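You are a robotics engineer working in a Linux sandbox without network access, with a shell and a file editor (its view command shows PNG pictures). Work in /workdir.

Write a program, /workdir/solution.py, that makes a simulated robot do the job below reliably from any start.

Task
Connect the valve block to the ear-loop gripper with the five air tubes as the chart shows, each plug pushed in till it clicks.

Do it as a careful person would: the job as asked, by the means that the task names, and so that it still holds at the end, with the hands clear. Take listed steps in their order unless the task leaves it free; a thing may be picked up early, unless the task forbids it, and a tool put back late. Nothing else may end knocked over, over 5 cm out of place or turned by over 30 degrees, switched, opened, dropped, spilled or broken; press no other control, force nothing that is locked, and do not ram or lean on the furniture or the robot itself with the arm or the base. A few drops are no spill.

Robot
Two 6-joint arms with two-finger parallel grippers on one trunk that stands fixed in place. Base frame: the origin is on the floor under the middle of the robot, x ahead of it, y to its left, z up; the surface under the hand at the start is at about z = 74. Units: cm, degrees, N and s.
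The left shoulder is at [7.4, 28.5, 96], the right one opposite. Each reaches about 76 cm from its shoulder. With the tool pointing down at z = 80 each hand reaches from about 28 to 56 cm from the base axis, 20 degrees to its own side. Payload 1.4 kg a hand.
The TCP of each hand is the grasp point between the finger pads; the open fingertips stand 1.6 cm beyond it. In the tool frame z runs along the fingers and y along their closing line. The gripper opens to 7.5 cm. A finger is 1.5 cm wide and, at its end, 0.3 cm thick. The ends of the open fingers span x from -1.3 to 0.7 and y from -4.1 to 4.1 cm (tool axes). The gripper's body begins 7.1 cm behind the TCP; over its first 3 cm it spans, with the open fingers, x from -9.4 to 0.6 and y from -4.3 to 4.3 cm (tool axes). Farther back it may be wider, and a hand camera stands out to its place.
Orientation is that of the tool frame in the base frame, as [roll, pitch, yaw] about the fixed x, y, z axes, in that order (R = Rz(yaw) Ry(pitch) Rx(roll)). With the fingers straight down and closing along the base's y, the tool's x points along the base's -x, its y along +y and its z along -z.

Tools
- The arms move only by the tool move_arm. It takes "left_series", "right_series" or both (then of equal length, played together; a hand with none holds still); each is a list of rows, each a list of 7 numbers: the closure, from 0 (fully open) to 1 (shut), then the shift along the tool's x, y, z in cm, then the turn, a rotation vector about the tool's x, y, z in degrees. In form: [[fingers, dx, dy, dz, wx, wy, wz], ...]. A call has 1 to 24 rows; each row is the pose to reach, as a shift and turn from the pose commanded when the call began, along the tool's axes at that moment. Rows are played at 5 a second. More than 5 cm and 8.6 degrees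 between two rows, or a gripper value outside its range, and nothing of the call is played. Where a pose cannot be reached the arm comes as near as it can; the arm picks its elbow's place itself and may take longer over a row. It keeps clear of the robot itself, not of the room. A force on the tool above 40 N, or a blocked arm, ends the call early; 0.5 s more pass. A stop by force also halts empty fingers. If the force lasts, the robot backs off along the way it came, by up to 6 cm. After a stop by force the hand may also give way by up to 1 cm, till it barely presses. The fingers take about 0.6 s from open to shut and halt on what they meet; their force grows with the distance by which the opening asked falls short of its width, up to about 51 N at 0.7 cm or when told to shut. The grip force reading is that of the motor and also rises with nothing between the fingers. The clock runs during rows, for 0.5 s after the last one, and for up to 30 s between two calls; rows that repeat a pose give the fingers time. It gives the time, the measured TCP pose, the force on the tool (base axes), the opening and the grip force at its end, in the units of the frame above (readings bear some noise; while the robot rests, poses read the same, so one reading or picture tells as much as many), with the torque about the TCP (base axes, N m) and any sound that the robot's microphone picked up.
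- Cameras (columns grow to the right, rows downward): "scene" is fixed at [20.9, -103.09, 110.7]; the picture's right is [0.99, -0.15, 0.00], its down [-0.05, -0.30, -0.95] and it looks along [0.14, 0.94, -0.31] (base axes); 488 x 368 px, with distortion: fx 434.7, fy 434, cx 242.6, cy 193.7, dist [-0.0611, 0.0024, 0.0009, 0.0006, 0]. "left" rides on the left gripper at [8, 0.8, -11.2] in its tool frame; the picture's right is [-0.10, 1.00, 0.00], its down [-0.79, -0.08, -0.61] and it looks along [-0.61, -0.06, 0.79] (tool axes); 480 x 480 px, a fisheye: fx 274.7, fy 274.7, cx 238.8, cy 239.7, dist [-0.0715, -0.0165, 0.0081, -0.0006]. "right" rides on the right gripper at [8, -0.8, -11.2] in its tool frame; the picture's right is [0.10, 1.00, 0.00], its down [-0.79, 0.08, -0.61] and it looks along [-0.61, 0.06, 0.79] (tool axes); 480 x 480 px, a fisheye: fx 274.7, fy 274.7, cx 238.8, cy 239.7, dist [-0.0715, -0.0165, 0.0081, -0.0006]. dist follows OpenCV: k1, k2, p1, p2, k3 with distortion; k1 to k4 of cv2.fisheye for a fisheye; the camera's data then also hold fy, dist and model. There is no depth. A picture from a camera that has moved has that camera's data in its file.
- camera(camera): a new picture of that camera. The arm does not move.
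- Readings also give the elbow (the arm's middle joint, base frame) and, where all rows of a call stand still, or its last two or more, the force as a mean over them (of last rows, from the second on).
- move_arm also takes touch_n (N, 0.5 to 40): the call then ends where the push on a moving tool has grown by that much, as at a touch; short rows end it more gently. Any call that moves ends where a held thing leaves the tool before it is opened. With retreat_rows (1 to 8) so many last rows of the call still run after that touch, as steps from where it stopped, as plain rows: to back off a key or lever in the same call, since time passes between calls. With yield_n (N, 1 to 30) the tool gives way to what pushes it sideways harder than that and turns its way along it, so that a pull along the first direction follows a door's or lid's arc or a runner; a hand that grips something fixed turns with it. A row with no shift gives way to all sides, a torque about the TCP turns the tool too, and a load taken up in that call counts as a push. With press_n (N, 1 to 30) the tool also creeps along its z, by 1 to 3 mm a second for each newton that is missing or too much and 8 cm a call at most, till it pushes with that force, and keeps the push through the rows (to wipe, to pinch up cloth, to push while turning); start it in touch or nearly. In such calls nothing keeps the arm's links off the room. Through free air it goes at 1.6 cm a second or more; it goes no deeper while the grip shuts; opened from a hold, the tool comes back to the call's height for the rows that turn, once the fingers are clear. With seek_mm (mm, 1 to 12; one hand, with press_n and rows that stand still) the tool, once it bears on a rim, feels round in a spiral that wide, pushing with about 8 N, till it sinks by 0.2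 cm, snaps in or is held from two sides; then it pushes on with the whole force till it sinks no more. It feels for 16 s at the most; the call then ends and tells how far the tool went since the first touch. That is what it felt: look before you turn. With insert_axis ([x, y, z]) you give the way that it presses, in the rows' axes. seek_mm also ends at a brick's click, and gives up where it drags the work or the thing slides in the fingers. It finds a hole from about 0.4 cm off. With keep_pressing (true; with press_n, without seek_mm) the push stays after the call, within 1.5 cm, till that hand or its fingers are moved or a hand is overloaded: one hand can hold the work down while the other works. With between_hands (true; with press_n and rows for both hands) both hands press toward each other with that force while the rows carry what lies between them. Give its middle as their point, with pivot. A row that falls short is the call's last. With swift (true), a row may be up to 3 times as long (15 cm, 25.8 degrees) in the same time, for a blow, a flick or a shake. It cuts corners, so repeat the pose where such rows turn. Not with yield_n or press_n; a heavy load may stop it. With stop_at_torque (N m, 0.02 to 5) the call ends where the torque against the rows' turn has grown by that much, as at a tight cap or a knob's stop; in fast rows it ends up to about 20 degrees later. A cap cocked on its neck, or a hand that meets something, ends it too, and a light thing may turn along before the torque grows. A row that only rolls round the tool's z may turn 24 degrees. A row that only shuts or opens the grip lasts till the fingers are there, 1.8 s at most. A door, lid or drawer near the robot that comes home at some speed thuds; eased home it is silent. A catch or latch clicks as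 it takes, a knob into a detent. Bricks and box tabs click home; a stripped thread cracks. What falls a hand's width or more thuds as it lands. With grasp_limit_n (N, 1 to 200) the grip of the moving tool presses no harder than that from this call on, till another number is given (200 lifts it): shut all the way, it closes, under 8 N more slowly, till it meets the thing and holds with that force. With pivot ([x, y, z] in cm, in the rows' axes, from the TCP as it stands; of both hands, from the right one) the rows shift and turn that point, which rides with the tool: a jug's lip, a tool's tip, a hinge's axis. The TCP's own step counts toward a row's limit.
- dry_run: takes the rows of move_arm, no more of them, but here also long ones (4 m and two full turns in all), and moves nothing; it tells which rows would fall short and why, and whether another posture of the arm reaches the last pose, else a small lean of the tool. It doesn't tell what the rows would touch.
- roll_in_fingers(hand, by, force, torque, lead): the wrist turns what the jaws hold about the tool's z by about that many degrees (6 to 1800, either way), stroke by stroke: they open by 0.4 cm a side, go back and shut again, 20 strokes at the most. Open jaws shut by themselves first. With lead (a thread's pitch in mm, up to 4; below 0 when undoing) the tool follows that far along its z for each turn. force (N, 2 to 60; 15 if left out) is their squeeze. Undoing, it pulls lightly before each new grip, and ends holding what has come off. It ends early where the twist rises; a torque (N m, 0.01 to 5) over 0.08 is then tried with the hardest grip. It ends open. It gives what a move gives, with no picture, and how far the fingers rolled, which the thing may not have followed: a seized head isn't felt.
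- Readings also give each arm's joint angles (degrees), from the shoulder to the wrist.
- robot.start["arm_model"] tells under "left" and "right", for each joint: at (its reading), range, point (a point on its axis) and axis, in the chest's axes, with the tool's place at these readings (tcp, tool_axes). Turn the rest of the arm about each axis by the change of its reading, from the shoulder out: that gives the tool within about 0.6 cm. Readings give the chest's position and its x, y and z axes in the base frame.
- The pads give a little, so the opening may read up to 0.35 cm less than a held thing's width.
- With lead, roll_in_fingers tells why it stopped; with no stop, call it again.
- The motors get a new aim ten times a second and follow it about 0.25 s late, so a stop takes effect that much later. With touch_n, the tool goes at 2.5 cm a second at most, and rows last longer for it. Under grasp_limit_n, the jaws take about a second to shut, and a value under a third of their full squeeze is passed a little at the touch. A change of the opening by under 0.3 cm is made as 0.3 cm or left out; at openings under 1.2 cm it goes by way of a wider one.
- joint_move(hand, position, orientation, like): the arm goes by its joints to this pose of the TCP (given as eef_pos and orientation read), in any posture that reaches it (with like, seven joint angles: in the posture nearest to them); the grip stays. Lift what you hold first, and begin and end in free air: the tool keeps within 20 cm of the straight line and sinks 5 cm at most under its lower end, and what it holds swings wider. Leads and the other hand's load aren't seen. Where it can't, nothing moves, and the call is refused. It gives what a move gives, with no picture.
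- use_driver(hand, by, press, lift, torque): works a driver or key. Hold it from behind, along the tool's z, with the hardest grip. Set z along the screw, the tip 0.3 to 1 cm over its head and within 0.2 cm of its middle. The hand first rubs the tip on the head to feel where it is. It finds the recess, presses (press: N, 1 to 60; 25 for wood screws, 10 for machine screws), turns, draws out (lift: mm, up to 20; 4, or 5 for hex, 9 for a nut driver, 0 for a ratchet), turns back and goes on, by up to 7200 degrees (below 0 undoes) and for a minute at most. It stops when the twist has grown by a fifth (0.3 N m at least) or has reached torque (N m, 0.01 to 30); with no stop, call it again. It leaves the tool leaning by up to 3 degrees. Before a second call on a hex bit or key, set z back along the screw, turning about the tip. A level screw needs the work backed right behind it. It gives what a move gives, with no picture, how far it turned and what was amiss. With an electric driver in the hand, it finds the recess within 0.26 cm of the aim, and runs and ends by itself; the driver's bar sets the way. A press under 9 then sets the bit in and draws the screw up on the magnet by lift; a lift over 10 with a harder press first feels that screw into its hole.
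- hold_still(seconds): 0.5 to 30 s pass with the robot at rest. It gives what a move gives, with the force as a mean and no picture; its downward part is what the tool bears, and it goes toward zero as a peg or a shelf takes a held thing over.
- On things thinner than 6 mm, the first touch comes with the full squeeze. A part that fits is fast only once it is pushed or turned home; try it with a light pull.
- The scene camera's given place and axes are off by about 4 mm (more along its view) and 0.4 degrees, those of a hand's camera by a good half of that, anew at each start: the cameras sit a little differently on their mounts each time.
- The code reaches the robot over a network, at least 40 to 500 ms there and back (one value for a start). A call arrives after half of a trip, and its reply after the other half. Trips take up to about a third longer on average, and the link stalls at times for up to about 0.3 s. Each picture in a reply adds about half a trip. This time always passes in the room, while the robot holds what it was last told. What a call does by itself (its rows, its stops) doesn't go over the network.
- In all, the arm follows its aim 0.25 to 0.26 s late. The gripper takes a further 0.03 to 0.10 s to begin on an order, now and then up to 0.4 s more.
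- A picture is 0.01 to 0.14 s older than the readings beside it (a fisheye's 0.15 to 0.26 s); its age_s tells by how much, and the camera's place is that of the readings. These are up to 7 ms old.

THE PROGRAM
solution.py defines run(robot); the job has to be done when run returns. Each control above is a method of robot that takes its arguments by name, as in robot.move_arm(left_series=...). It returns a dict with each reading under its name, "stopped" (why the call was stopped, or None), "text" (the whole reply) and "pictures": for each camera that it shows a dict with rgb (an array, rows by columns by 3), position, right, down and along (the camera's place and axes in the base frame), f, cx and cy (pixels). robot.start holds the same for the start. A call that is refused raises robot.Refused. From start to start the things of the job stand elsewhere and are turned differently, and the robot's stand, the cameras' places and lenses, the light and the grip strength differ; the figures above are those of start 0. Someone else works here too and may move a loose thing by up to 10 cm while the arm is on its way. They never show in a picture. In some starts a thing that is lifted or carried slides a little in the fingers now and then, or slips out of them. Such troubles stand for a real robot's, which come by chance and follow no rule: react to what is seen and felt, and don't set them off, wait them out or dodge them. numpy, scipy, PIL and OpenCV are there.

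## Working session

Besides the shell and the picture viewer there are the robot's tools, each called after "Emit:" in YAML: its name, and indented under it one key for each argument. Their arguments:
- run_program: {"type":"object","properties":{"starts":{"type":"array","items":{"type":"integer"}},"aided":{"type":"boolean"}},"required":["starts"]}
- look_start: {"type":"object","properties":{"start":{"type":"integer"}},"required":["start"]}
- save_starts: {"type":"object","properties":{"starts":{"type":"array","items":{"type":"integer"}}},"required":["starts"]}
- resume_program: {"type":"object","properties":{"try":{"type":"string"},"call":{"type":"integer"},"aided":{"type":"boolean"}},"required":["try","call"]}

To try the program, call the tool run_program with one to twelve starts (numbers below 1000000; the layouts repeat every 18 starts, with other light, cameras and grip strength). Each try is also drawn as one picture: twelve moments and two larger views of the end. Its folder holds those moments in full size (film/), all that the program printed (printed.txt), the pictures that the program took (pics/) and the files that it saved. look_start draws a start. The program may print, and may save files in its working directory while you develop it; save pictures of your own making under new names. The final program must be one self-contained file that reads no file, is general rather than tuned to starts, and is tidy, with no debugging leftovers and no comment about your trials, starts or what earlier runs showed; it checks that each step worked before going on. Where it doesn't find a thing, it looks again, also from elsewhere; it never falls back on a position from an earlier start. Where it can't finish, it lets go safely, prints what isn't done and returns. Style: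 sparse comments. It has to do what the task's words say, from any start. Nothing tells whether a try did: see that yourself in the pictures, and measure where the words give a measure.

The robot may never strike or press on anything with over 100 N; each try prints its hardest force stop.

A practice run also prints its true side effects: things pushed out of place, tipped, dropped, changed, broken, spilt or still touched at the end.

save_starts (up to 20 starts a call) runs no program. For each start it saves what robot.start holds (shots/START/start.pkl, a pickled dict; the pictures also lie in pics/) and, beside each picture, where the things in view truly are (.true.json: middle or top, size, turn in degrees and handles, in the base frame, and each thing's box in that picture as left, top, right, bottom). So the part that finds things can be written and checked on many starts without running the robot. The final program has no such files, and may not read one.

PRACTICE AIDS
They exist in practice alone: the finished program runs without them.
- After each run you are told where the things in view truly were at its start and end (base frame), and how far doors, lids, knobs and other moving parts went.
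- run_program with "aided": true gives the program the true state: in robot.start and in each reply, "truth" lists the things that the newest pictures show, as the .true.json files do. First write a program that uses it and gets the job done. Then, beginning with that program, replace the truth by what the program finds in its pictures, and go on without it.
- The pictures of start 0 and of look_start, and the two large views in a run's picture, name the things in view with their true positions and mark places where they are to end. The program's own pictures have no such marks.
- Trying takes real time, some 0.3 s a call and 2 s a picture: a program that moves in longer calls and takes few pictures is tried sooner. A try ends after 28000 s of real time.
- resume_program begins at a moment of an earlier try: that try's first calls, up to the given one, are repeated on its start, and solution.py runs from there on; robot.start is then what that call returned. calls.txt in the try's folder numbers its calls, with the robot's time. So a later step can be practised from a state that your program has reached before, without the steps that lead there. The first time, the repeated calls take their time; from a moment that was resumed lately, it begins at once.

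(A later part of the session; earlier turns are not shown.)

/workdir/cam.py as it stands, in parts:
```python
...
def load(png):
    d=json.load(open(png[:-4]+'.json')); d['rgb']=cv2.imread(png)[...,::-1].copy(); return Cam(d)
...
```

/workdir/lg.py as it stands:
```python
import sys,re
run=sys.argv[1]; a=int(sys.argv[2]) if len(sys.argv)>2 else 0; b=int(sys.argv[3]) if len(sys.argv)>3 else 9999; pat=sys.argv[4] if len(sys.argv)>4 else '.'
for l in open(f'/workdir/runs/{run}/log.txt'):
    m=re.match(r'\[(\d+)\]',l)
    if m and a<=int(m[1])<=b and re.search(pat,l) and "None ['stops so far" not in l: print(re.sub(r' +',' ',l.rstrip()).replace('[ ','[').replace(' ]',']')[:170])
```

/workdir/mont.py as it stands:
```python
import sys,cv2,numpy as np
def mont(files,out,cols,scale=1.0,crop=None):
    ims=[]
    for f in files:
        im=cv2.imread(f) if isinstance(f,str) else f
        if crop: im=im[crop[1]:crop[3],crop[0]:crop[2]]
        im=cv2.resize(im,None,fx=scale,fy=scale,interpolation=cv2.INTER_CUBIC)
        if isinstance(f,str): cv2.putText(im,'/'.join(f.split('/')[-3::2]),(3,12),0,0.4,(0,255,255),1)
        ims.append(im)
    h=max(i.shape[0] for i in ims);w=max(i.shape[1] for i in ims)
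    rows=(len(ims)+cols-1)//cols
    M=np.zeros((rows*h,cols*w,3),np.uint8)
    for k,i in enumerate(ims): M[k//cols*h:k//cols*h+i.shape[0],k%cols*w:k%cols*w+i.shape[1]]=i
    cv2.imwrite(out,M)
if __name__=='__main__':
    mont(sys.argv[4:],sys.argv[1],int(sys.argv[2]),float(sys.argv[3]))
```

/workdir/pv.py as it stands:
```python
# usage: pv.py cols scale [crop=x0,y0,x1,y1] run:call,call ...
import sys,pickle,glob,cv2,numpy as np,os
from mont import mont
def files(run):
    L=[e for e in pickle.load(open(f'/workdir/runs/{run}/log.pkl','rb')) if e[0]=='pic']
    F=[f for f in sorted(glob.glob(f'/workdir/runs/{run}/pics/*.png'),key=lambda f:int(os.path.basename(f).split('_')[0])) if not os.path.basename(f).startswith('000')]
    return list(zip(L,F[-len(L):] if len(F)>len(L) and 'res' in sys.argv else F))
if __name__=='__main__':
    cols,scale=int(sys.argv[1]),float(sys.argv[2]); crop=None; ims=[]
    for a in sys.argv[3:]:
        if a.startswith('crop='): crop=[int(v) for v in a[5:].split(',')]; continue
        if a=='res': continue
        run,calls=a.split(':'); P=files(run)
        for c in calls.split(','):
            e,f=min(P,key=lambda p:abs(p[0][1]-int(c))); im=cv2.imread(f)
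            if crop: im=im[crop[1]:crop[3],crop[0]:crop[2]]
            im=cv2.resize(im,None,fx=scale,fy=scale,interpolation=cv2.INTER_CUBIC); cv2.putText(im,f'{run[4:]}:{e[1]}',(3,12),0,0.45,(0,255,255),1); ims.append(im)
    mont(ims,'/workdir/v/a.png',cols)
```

View /workdir/v/a.png

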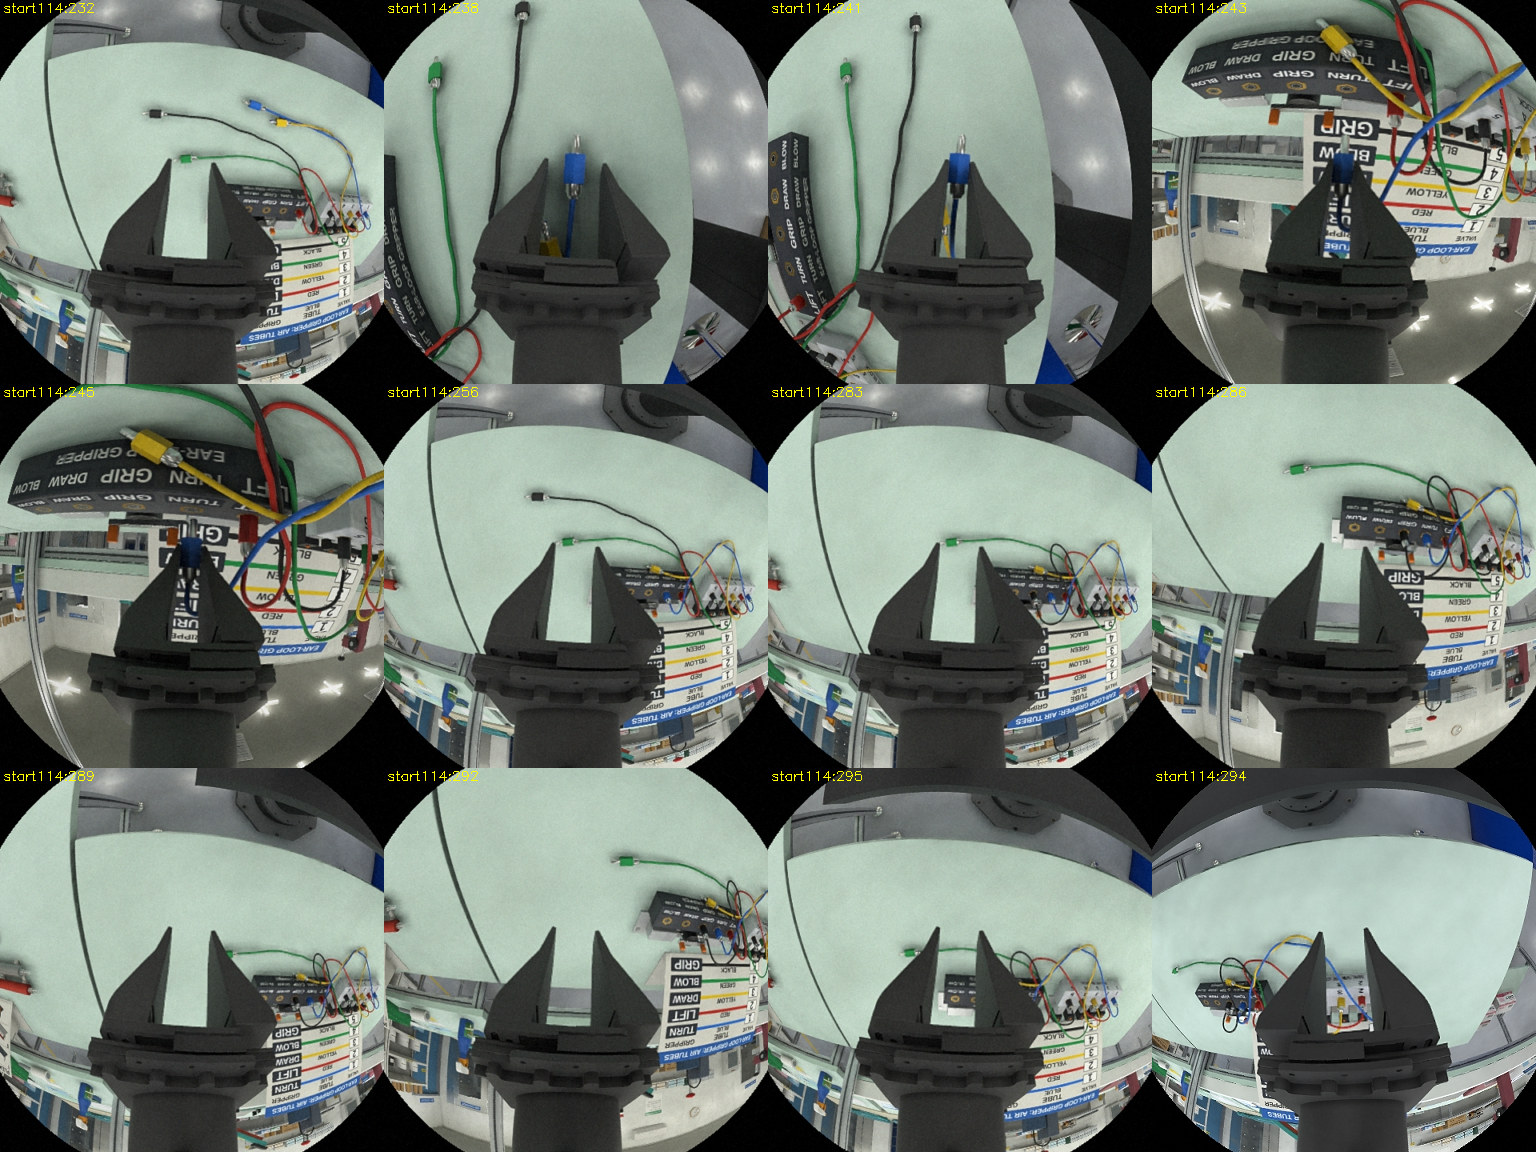

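```bash
cd /workdir && python3 lg.py 023_start108 270 345 '==|survey|choose|width|lay|drag|rake|Try|miss|pinched|pull|!!' | cut -c1-130; python3 pv.py 4 0.8 023_start108:303,305,311,313,321,327,333,349 && echo ok
```

```text
[270] !! None ['heard: snap']
[278] survey bla(37 -49 280) blu(30 -38 252) gre(39 -50 246) red(34 -38 278) yel(27 -45 258)
[278] == red right at [34.12 -37.65] 278.0 t=372.9 real=722
[278] choose right (0.0, 35.0, 0.0, 3.7) 0.0 (0.0, None) [0.0, 2.3, 0.0, 0.0, 2.2, 0.0, 2.1, 2.3, 0.0]
[280] choose right (0.0, 35.0, 0.0, 3.7) 0.0 (0.0, None) [0.0, 2.3, 0.0, 0.0, 2.3, 0.0, 2.1, 2.3, 0.0]
[285] width 1.27 [0.12 -0.09 -0.12] (0, 35.0, 0) 3.7
[295] !! None ['heard: snap']
[301] miss right [-0.46 2.17 -1.38] [-2.27 -1.15 -2.25 -0.09 3.69 1.25]
[303] survey blu(30 -39 258) gre(39 -51 244) yel(26 -46 258)
[303] == blue right at [29.78 -38.57] 258.0 t=414.1 real=886
[303] choose right (0.0, 18.0, 0.0, 2.2) 1.14 (0.0, None) [2.4, 2.4, 2.3, 2.4, 2.4, 2.2, 2.4, 2.4, 2.2]
[304] miss right [0.14 -2.45 0.7] [3.65 1.07 0.19 0.71 -3.29 1.36]
[305] choose right (0.0, 35.0, 0.0, 3.7) 0.0 (0.0, None) [0.0, 0.0, 0.0, 0.0, 2.1, 0.0, 0.0, 0.0, 0.0]
[307] choose right (0.0, 18.0, 0.0, 2.2) 1.14 (0.0, None) [2.4, 2.4, 2.1, 2.3, 2.4, 2.2, 2.3, 2.3, 2.1]
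[314] width 1.27 [0.15 -0.15 -0.33] (0, 18, 0) 2.2
[315] miss right [0.59 -0.35 0.62] [1.08 0.18 -0. 0.08 -0.79 1.12]
[315] lay [36. -36.46 75.83] True
[320] miss right [-0.54 2.32 -0.94] [-2.16 -1.33 -2.1 -0.16 3.87 3.18]
[322] survey blu(36 -37 280) gre(39 -51 244) yel(26 -46 260)
[322] == blue right at [35.63 -37.41] 280.0 t=443.2 real=987
[322] choose right (0.0, 35.0, 0.0, 3.7) 0.0 (0.0, None) [0.0, 0.0, 0.0, 0.0, 0.0, 0.0, 0.0, 0.0, 0.0]
[323] miss right [0.26 -3.31 0.65] [5.61 0.36 0.16 1.7 -4.18 2.03]
[323] Trying again: the right hand fell short by 3.4 cm
[324] pull 0 [-0.07 -0.22 3.21]
[326] miss right [-0.16 2.17 -0.92] [-2.43 -2.9 -0.67 -0.89 2.89 2.93]
[328] survey blu(36 -37 280) gre(39 -51 244) yel(26 -46 260)
[328] == blue right at [35.75 -37.22] 280.0 t=452.8 real=1024
[328] choose right (0.0, 18.0, 0.0, 2.7) -0.26 (0.0, None) [0.0, 0.0, 0.0, 0.0, 0.0, 0.0, 0.0, 0.0, 0.0]
[329] miss right [0.05 -3.01 0.78] [4.64 0.87 0.6 0.31 -3.3 2.01]
[329] Trying again: the right hand fell short by 3.1 cm
[330] pull 0 [0.36 -0.22 3.62]
[332] miss right [-0.2 2.01 -1.14] [-1.94 -1.45 -1.23 -0.34 3.19 3.32]
[334] survey blu(36 -37 280) gre(39 -51 244) yel(26 -46 262)
[334] == blue right at [35.83 -37.28] 280.0 t=462.5 real=1053
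[334] drag blue [35.25 -31.7] 94 [5. 0.] right (0, 18, 0)
[335] miss right [2.71 3.07 2.91] [-2.27 1.86 2.39 0.19 10.62 3.18]
[335] Trying again: the right hand fell short by 5.0 cm
[336] miss right [-0.41 0.49 -1.97] [-4.18 -5.03 -1.28 -0.73 -6.85 -3.84]
[338] survey blu(36 -37 280) gre(39 -51 244) yel(26 -45 262)
[338] == blue right at [35.7 -37.15] 280.0 t=469.4 real=1073
[338] choose right (0.0, 18.0, 0.0, 2.7) -0.26 (0.0, None) [0.0, 0.0, 0.0, 0.0, 0.0, 0.0, 0.0, 0.0, 0.0]
[339] miss right [-0.82 -4. 1.17] [4.97 1.47 -0.59 -0.12 -6.09 1.39]
[339] Trying again: the right hand fell short by 4.3 cm
[340] pull 0 [-0.28 -0.31 3.57]
[342] miss right [-0.63 1.91 -1.15] [-1.85 -0.85 -2.33 -0.56 3.38 3.84]
[344] survey blu(36 -37 280) gre(39 -51 246) yel(26 -46 260)
[344] == blue right at [35.76 -37.22] 280.0 t=479.0 real=1102
[344] drag blue [34.79 -26.74] 96 [5. 0.] right (0, 18, 0)
[345] miss right [1.61 -0.3 1.61] [0.96 2.06 1.89 -0.23 2.43 3.4]
ok
```

View /workdir/v/a.png

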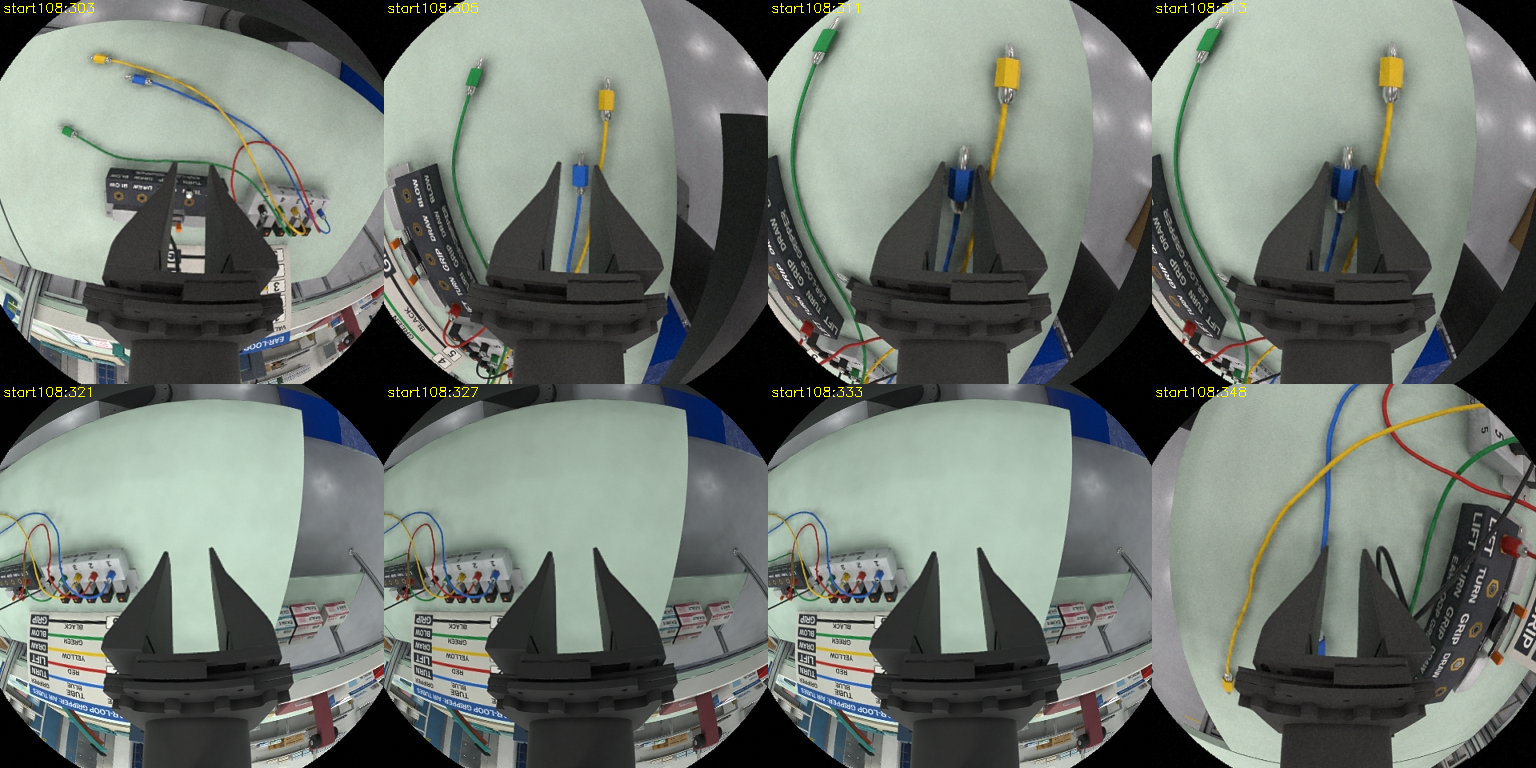

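```bash
cd /workdir && ls runs/023_start108/film; python3 - <<'E'
import pickle
L=pickle.load(open('runs/023_start108/log.pkl','rb'))
last=None
for e in L:
    if e[0]=='pic' and 276<=e[1]<=560 and e[8]:
        T=[(t['centre'],t['tilt']) for t in e[8] if t['name']=='black plug' and abs(t['centre'][1]+12.9)>0.5]
        if T and (T!=last) and (e[1]<330 or e[1]>440): print(e[1],e[2],T)
        last=T
E
python3 pv.py 4 0.8 023_start108:280,284,287,289,293,297,300,302 && echo ok
```

```text
00_0s.png
01_36s.png
02_85s.png
03_124s.png
04_174s.png
05_271s.png
06_379s.png
07_585s.png
08_689s.png
09_809s.png
10_998s.png
11_1166s.png
277 left [([37.0, -48.8, 74.8], 92)]
282 right [([37.1, -48.8, 74.8], 92)]
284 right [([37.2, -48.8, 74.9], 94)]
287 right [([36.7, -45.0, 74.8], 90)]
289 right [([51.6, -19.2, 75.6], 42)]
291 right [([51.4, -17.5, 74.9], 80)]
293 right [([51.3, -17.5, 74.9], 83)]
300 right [([50.8, -19.9, 77.9], 11)]
302 left [([39.1, -26.7, 81.0], 15)]
303 right [([44.2, -33.2, 80.4], 10)]
305 right [([40.7, -28.2, 74.9], 97)]
307 right [([40.8, -28.4, 74.8], 90)]
309 right [([40.7, -28.6, 74.8], 90)]
311 right [([40.6, -28.8, 74.8], 90)]
313 right [([40.8, -28.9, 74.8], 90)]
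321 left [([41.9, -32.1, 82.0], 9)]
322 right [([41.6, -31.7, 82.0], 8)]
327 left [([42.2, -32.3, 81.9], 9)]
328 right [([41.9, -31.8, 81.9], 8)]
441 right [([43.6, -32.2, 83.0], 33)]
444 left [([44.4, -31.8, 83.0], 36)]
445 right [([43.6, -32.0, 82.9], 33)]
450 left [([43.9, -33.6, 82.5], 33)]
451 right [([43.7, -33.1, 82.5], 31)]
453 right [([41.5, -33.2, 74.8], 90)]
455 right [([40.7, -32.4, 74.8], 90)]
457 right [([40.7, -32.1, 74.9], 75)]
465 left [([41.4, -33.0, 83.2], 27)]
466 right [([41.9, -33.2, 83.2], 27)]
468 right [([41.7, -34.8, 74.8], 89)]
472 left [([43.6, -34.0, 83.6], 29)]
473 right [([43.2, -33.7, 83.5], 29)]
475 right [([41.2, -35.3, 75.0], 68)]
477 right [([41.4, -34.9, 74.8], 88)]
479 right [([41.5, -34.6, 74.8], 87)]
481 right [([41.5, -34.6, 74.8], 90)]
489 left [([41.4, -32.6, 83.3], 27)]
490 right [([41.9, -33.0, 83.3], 28)]
492 right [([38.4, -31.4, 74.9], 84)]
494 right [([38.2, -31.2, 74.9], 84)]
499 right [([38.1, -31.1, 74.9], 83)]
501 right [([38.1, -31.1, 74.9], 84)]
505 right [([38.1, -31.2, 74.9], 84)]
508 right [([38.1, -31.1, 74.9], 84)]
510 right [([38.1, -31.2, 74.9], 84)]
550 left [([38.1, -31.1, 74.9], 84)]
557 right [([38.1, -31.2, 74.8], 85)]
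560 right [([38.1, -31.2, 74.8], 86)]
ok
```

View /workdir/v/a.png

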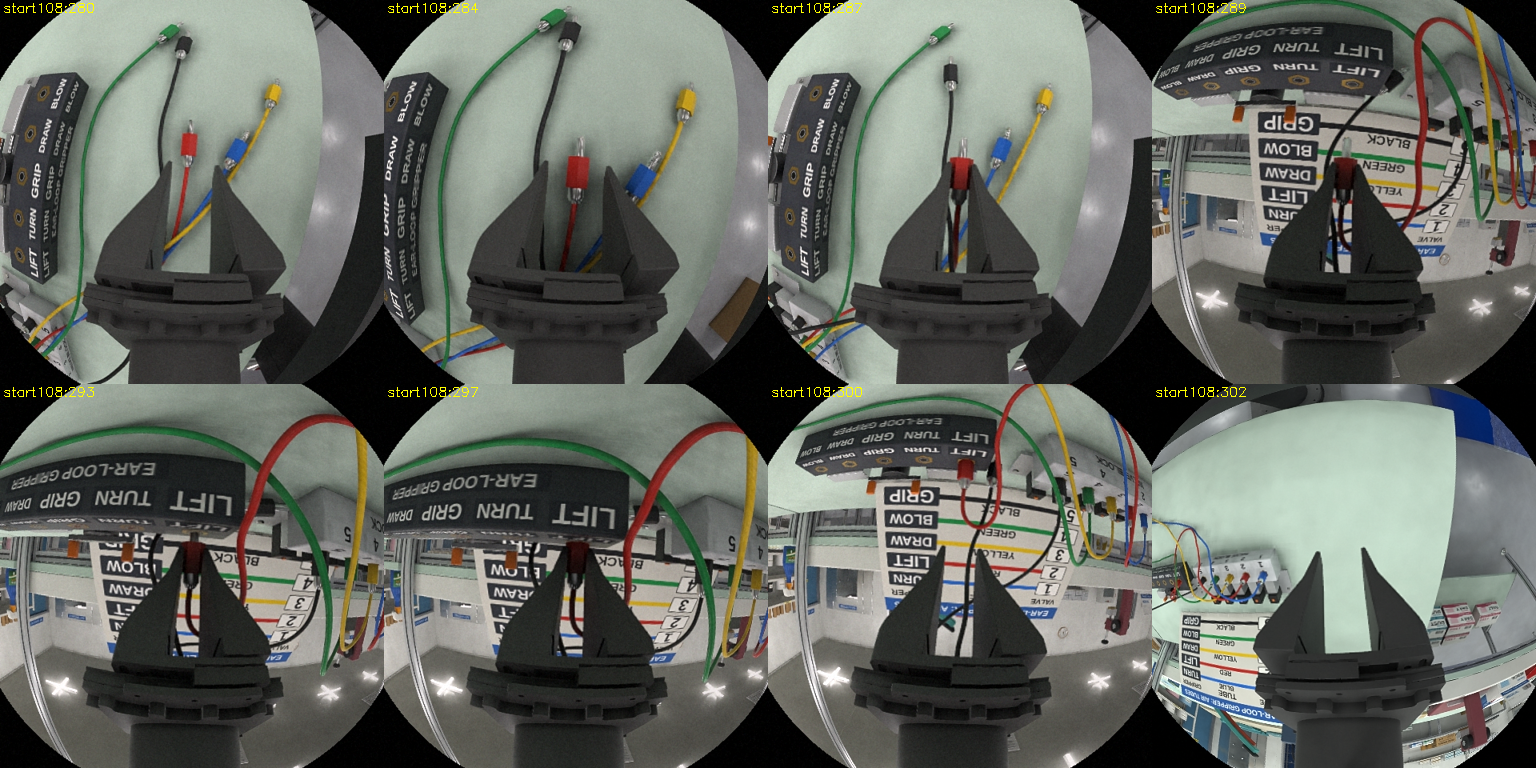

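```bash
cd /workdir && python3 - <<'E'
import cv2,numpy as np
ims=[cv2.imread(f'runs/023_start108/film/{n}.png') for n in ('07_585s','08_689s')]
print(ims[0].shape)
cv2.imwrite('v/a.png',np.hstack([cv2.resize(i,None,fx=800/i.shape[1],fy=800/i.shape[1],interpolation=cv2.INTER_CUBIC) for i in ims]))
E
python3 lg.py 023_start108 440 560 '==|survey|width|lay|drag|rake|Try|miss|pinched|pop' | cut -c1-120
```

```text
(400, 640, 3)
[441] survey blu(37 -40 272) gre(39 -51 244) yel(26 -46 262)
[442] miss right [1.02 -2.7 1.16] [1.89 -0.55 0.13 1.08 -3.78 1.62]
[442] Trying again: the right hand fell short by 3.1 cm
[443] miss right [0.16 1.69 -0.98] [-2.13 -1.41 -2.29 0.84 3.65 2.35]
[445] survey blu(37 -40 272) gre(39 -51 244) yel(26 -46 262)
[445] == yellow right at [26. -45.58] 262.0 t=602.0 real=1455
[446] miss right [1.24 -2.91 1.26] [5.25 0.2 0.87 3.68 -3.39 3.61]
[446] Trying again: the right hand fell short by 3.4 cm
[449] miss right [-0.09 1.65 -0.88] [-2.47 -2.22 -1.38 -0.48 2.97 3.19]
[451] survey blu(37 -40 274) gre(39 -51 244) yel(26 -46 262)
[451] == yellow right at [26.01 -45.73] 262.0 t=610.9 real=1478
[452] miss right [0.67 -1.83 1.67] [1.79 0.43 0.98 0.19 -1.46 0.89]
[458] width 1.27 [-0.13 -0.11 -0.24] (0, 18, 0) 2.7
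[459] miss right [0.57 -0.82 0.68] [1.02 -0.96 -0.33 0.59 0.11 2.06]
[459] lay [31.5 -42.46 75.83] True
[463] miss right [0.35 -0.49 0.57] [0.51 -0.81 -0.71 0.5 -0.17 1.9]
[464] miss right [-0.39 1.5 -1.09] [-1.72 -1.95 -1.64 -0.47 3.06 3.12]
[466] survey blu(36 -40 274) gre(39 -51 244) yel(31 -43 282)
[466] == yellow right at [31.11 -43.35] 282.0 t=632.3 real=1543
[467] miss right [-0.19 -1.76 0.63] [3.08 0.57 -0.98 2.24 -1.71 2.65]
[468] Trying again: the yellow plug is not where it was
[471] miss right [-0.48 1.59 -0.86] [-2.08 -1.84 -1.52 -1.07 2.74 3.06]
[473] survey blu(36 -40 274) gre(39 -51 244) yel(31 -43 282)
[473] == yellow right at [31.06 -43.36] 282.0 t=642.5 real=1568
[474] miss right [0.44 -1.99 1.46] [2.27 0.21 0.53 0.34 -1.91 1.5]
[482] width 1.46 [0.3 -0.17 -0.23] (-15, 18, 0) 2.8
[483] miss right [0.72 -0.71 0.88] [0.93 -0.48 -0.21 0.44 -0.01 2.04]
[483] lay [25.5 -39.46 75.83] True
[484] miss right [0.58 -0.53 0.41] [1.24 -0.72 0.38 0.66 -0.6 2.05]
[487] miss right [0.65 -0.56 0.53] [1.49 -0.4 -0.42 0.8 -0.15 2.48]
[488] miss right [-0.32 1.56 -1.04] [-1.88 -1.47 -1.59 -0.19 2.62 3.12]
[490] survey blu(36 -40 278) gre(39 -51 244) yel(26 -40 278)
[490] == yellow right at [25.67 -40.29] 278.0 t=665.7 real=1631
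[491] miss right [0.41 -1.33 0.89] [3.2 0.55 -0.51 1.32 -1.81 1.85]
[497] width 1.43 [0.35 -0.05 -0.33] (0, 35.0, 0) 3.7
[519] survey bla(38 -31 26) blu(37 -40 278) gre(39 -51 244)
[519] == green right at [39.08 -50.71] 244.0 t=708.1 real=1744
[531] Trying again: the green plug does not stay put
[536] survey bla(38 -31 28) blu(37 -40 278) gre(39 -51 244)
[536] == green right at [39.18 -50.65] 244.0 t=727.5 real=1762
[543] width 1.4 [0.37 -0.17 -0.26] (0, 18, 0) 2.7
[544] lay [34.5 -48.46 75.83] True
[551] survey bla(38 -31 26) blu(37 -40 284) gre(34 -49 264)
[551] == green right at [33.94 -49.12] 264.0 t=748.0 real=1791
[558] width 1.27 [0.51 0.07 -0.19] (0, 35.0, 0) 3.7
```

View /workdir/v/a.png

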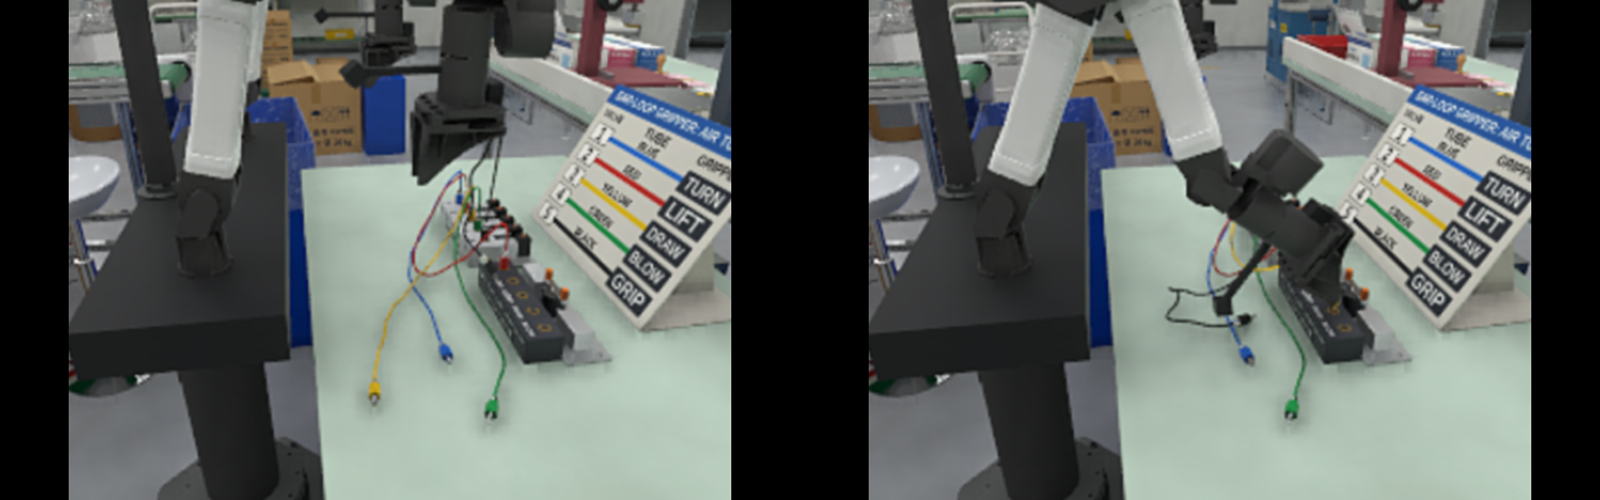

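```bash
cd /workdir && python3 lg.py 023_start111 222 318 '==|survey|choose|width|lay|drag|rake|Try|miss|held|tip' | cut -c1-140; python3 pv.py 4 0.8 023_start111:228,237,243,252,256,258,268,277 && echo ok
```

```text
[223] tip [-0.11 0.13 1.79] held [0.31 -0.18] 0.56 w 2.66 m 16 true [54.6, -21.5, 79.1] -59.0 2
[225] tip [-0.1 0.05 1.74] held [1.3 -0.05] 0.58 w 1.22 m 15 true [54.5, -21.5, 79.1] -61.0 2
[228] tip [-0.01 -0.06 -1.36] held [1.18 0.18] 0.61 w 1.22 m 15 true [54.5, -21.5, 78.7] -61.0 1
[234] survey gre(44 -38 276) yel(46 -22 200)
[234] == yellow right at [46.22 -22.43] 200.0 t=366.2 real=935
[234] choose right (0.0, -18.0, 0.0, 2.7) 1.16 (0.0, None) [0.0, 2.1, 0.0, 0.0, 2.1, 0.0, 0.0, 2.1, 0.0]
[236] choose right (0.0, -18.0, 0.0, 2.7) 1.16 (0.0, None) [0.0, 2.1, 0.0, 0.0, 2.2, 0.0, 0.0, 2.1, 0.0]
[241] width 1.26 [0.29 0.26 -0.12] (0, -18, 0) 2.7
[242] lay [31.5 -26.28 75.74] True
[243] miss right [0.87 0.02 0.23] [-0.22 -0.34 0.54 1.91 -0.35 -0.49]
[249] survey gre(44 -38 278) yel(32 -26 212)
[249] == yellow right at [32.48 -25.95] 212.0 t=390.1 real=995
[249] choose right (9.0, 35.0, 0.0, 5.2) 0.33 (0.0, None) [0.0, 0.0, 0.0, 1.2, 0.0, 1.2, 0.0, 0.0, 0.0]
[251] choose right (0.0, 35.0, 0.0, 3.7) 0.0 (0.0, None) [0.0, 0.0, 0.0, 1.2, 0.0, 1.2, 0.0, 0.0, 0.0]
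[256] width 1.22 [0.12 -0.09 -0.17] (0, 35.0, 0) 3.7
[258] held [0.72 0.04] 0.95
[258] Trying again: the yellow plug sits badly in the fingers
[264] lay [36. -31.11 75.86] True
[265] miss right [3.72 1.89 -5.71] [-0.06 -8.41 0.72 19.39 -0.17 -2.49]
[265] lay [32.91 -25.29 75.86] False
[266] miss right [0.35 0.2 -0.79] [-0.27 0.5 -1.06 2.67 -0.06 0.18]
[269] miss right [-0.51 -0.11 -0.64] [0.18 -0.1 -1.65 1.16 0.14 0.39]
[272] survey gre(44 -38 280) yel(36 -25 208)
[272] == yellow right at [35.56 -24.96] 208.0 t=422.1 real=1114
[272] choose right (0.0, 18.0, 0.0, 2.7) -0.96 (0.0, None) [0.0, 0.0, 0.0, 1.2, 0.0, 1.2, 0.0, 0.0, 0.0]
[274] choose right (0.0, 18.0, 0.0, 2.7) -0.96 (0.0, None) [0.0, 0.0, 0.0, 1.2, 0.0, 1.2, 0.0, 0.0, 0.0]
[279] width 1.4 [-0. 0.11 -0.2] (0, 18, 0) 2.7
[280] lay [30. -25.96 75.83] True
[281] miss right [3.87 1.12 0.32] [0.65 -0.94 2.12 7.17 -2.82 -0.59]
[281] Trying again: the right hand fell short by 4.0 cm
[283] lay [30. -25.96 75.83] True
[284] miss right [2.97 0.79 0.37] [0.72 0.58 2.14 4.89 -2.95 0.27]
[284] lay [35.17 -24.92 75.83] False
[285] miss right [-4.32 -1.73 -1.26] [0.9 -2.18 -5.36 -2.32 -0.79 0.43]
[289] survey yel(35 -24 230)
[289] == yellow right at [35.31 -24.31] 230.0 t=446.8 real=1158
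[289] choose right (0.0, 18.0, 0.0, 2.7) -0.26 (0.0, None) [1.2, 1.2, 1.2, 1.2, 1.2, 1.2, 0.0, 0.0, 1.2]
[290] miss right [-0.69 -0.61 -0.58] [0.95 -0.53 -0.38 -0.23 0.01 -0.25]
[291] choose right (0.0, 18.0, 0.0, 2.7) -0.26 (0.0, None) [1.2, 1.2, 1.2, 1.2, 1.2, 1.2, 1.2, 0.0, 1.2]
[296] width 1.26 [-0.13 -0.08 -0.21] (0, 18, 0) 2.7
[297] lay [30. -24.46 75.83] True
[298] miss right [3.65 0.6 0.08] [1.73 -1.59 1.55 6.94 -3.62 0.32]
[298] Trying again: the right hand fell short by 3.7 cm
[300] lay [30. -24.46 75.83] True
[301] miss right [3.08 0.4 0.32] [1.84 0.49 1.39 5.52 -3.81 1.47]
[301] lay [35.34 -24.32 75.83] False
[302] miss right [-3.86 -1.36 -1.07] [0.7 -2.74 -3.59 -3.62 0.38 1.23]
[306] survey yel(35 -24 238)
[306] == yellow right at [35.46 -23.5] 238.0 t=471.3 real=1199
[306] choose right (0.0, 18.0, 0.0, 2.7) 0.44 (0.0, None) [1.2, 1.2, 1.2, 1.2, 1.2, 1.2, 1.2, 1.2, 1.2]
[307] miss right [-0.85 -0.33 -0.54] [0.99 -0.74 -0.44 -0.47 0.53 -0.28]
[308] choose right (0.0, 18.0, 0.0, 2.7) 0.44 (0.0, None) [1.2, 1.2, 1.2, 1.2, 1.2, 1.2, 1.2, 1.2, 1.2]
[313] width 1.3 [-0.19 0.05 -0.19] (0, 18, 0) 2.7
[314] lay [30. -24.46 75.83] True
[315] miss right [3.6 0.72 0.3] [1.97 -1.3 1.56 6.5 -3.26 0.56]
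[315] Trying again: the right hand fell short by 3.7 cm
[317] lay [30. -24.46 75.83] True
[318] miss right [3.11 0.67 0.34] [1.81 -0.1 2.13 4.73 -3.64 1.62]
[318] lay [35.44 -23.51 75.83] False
ok
```

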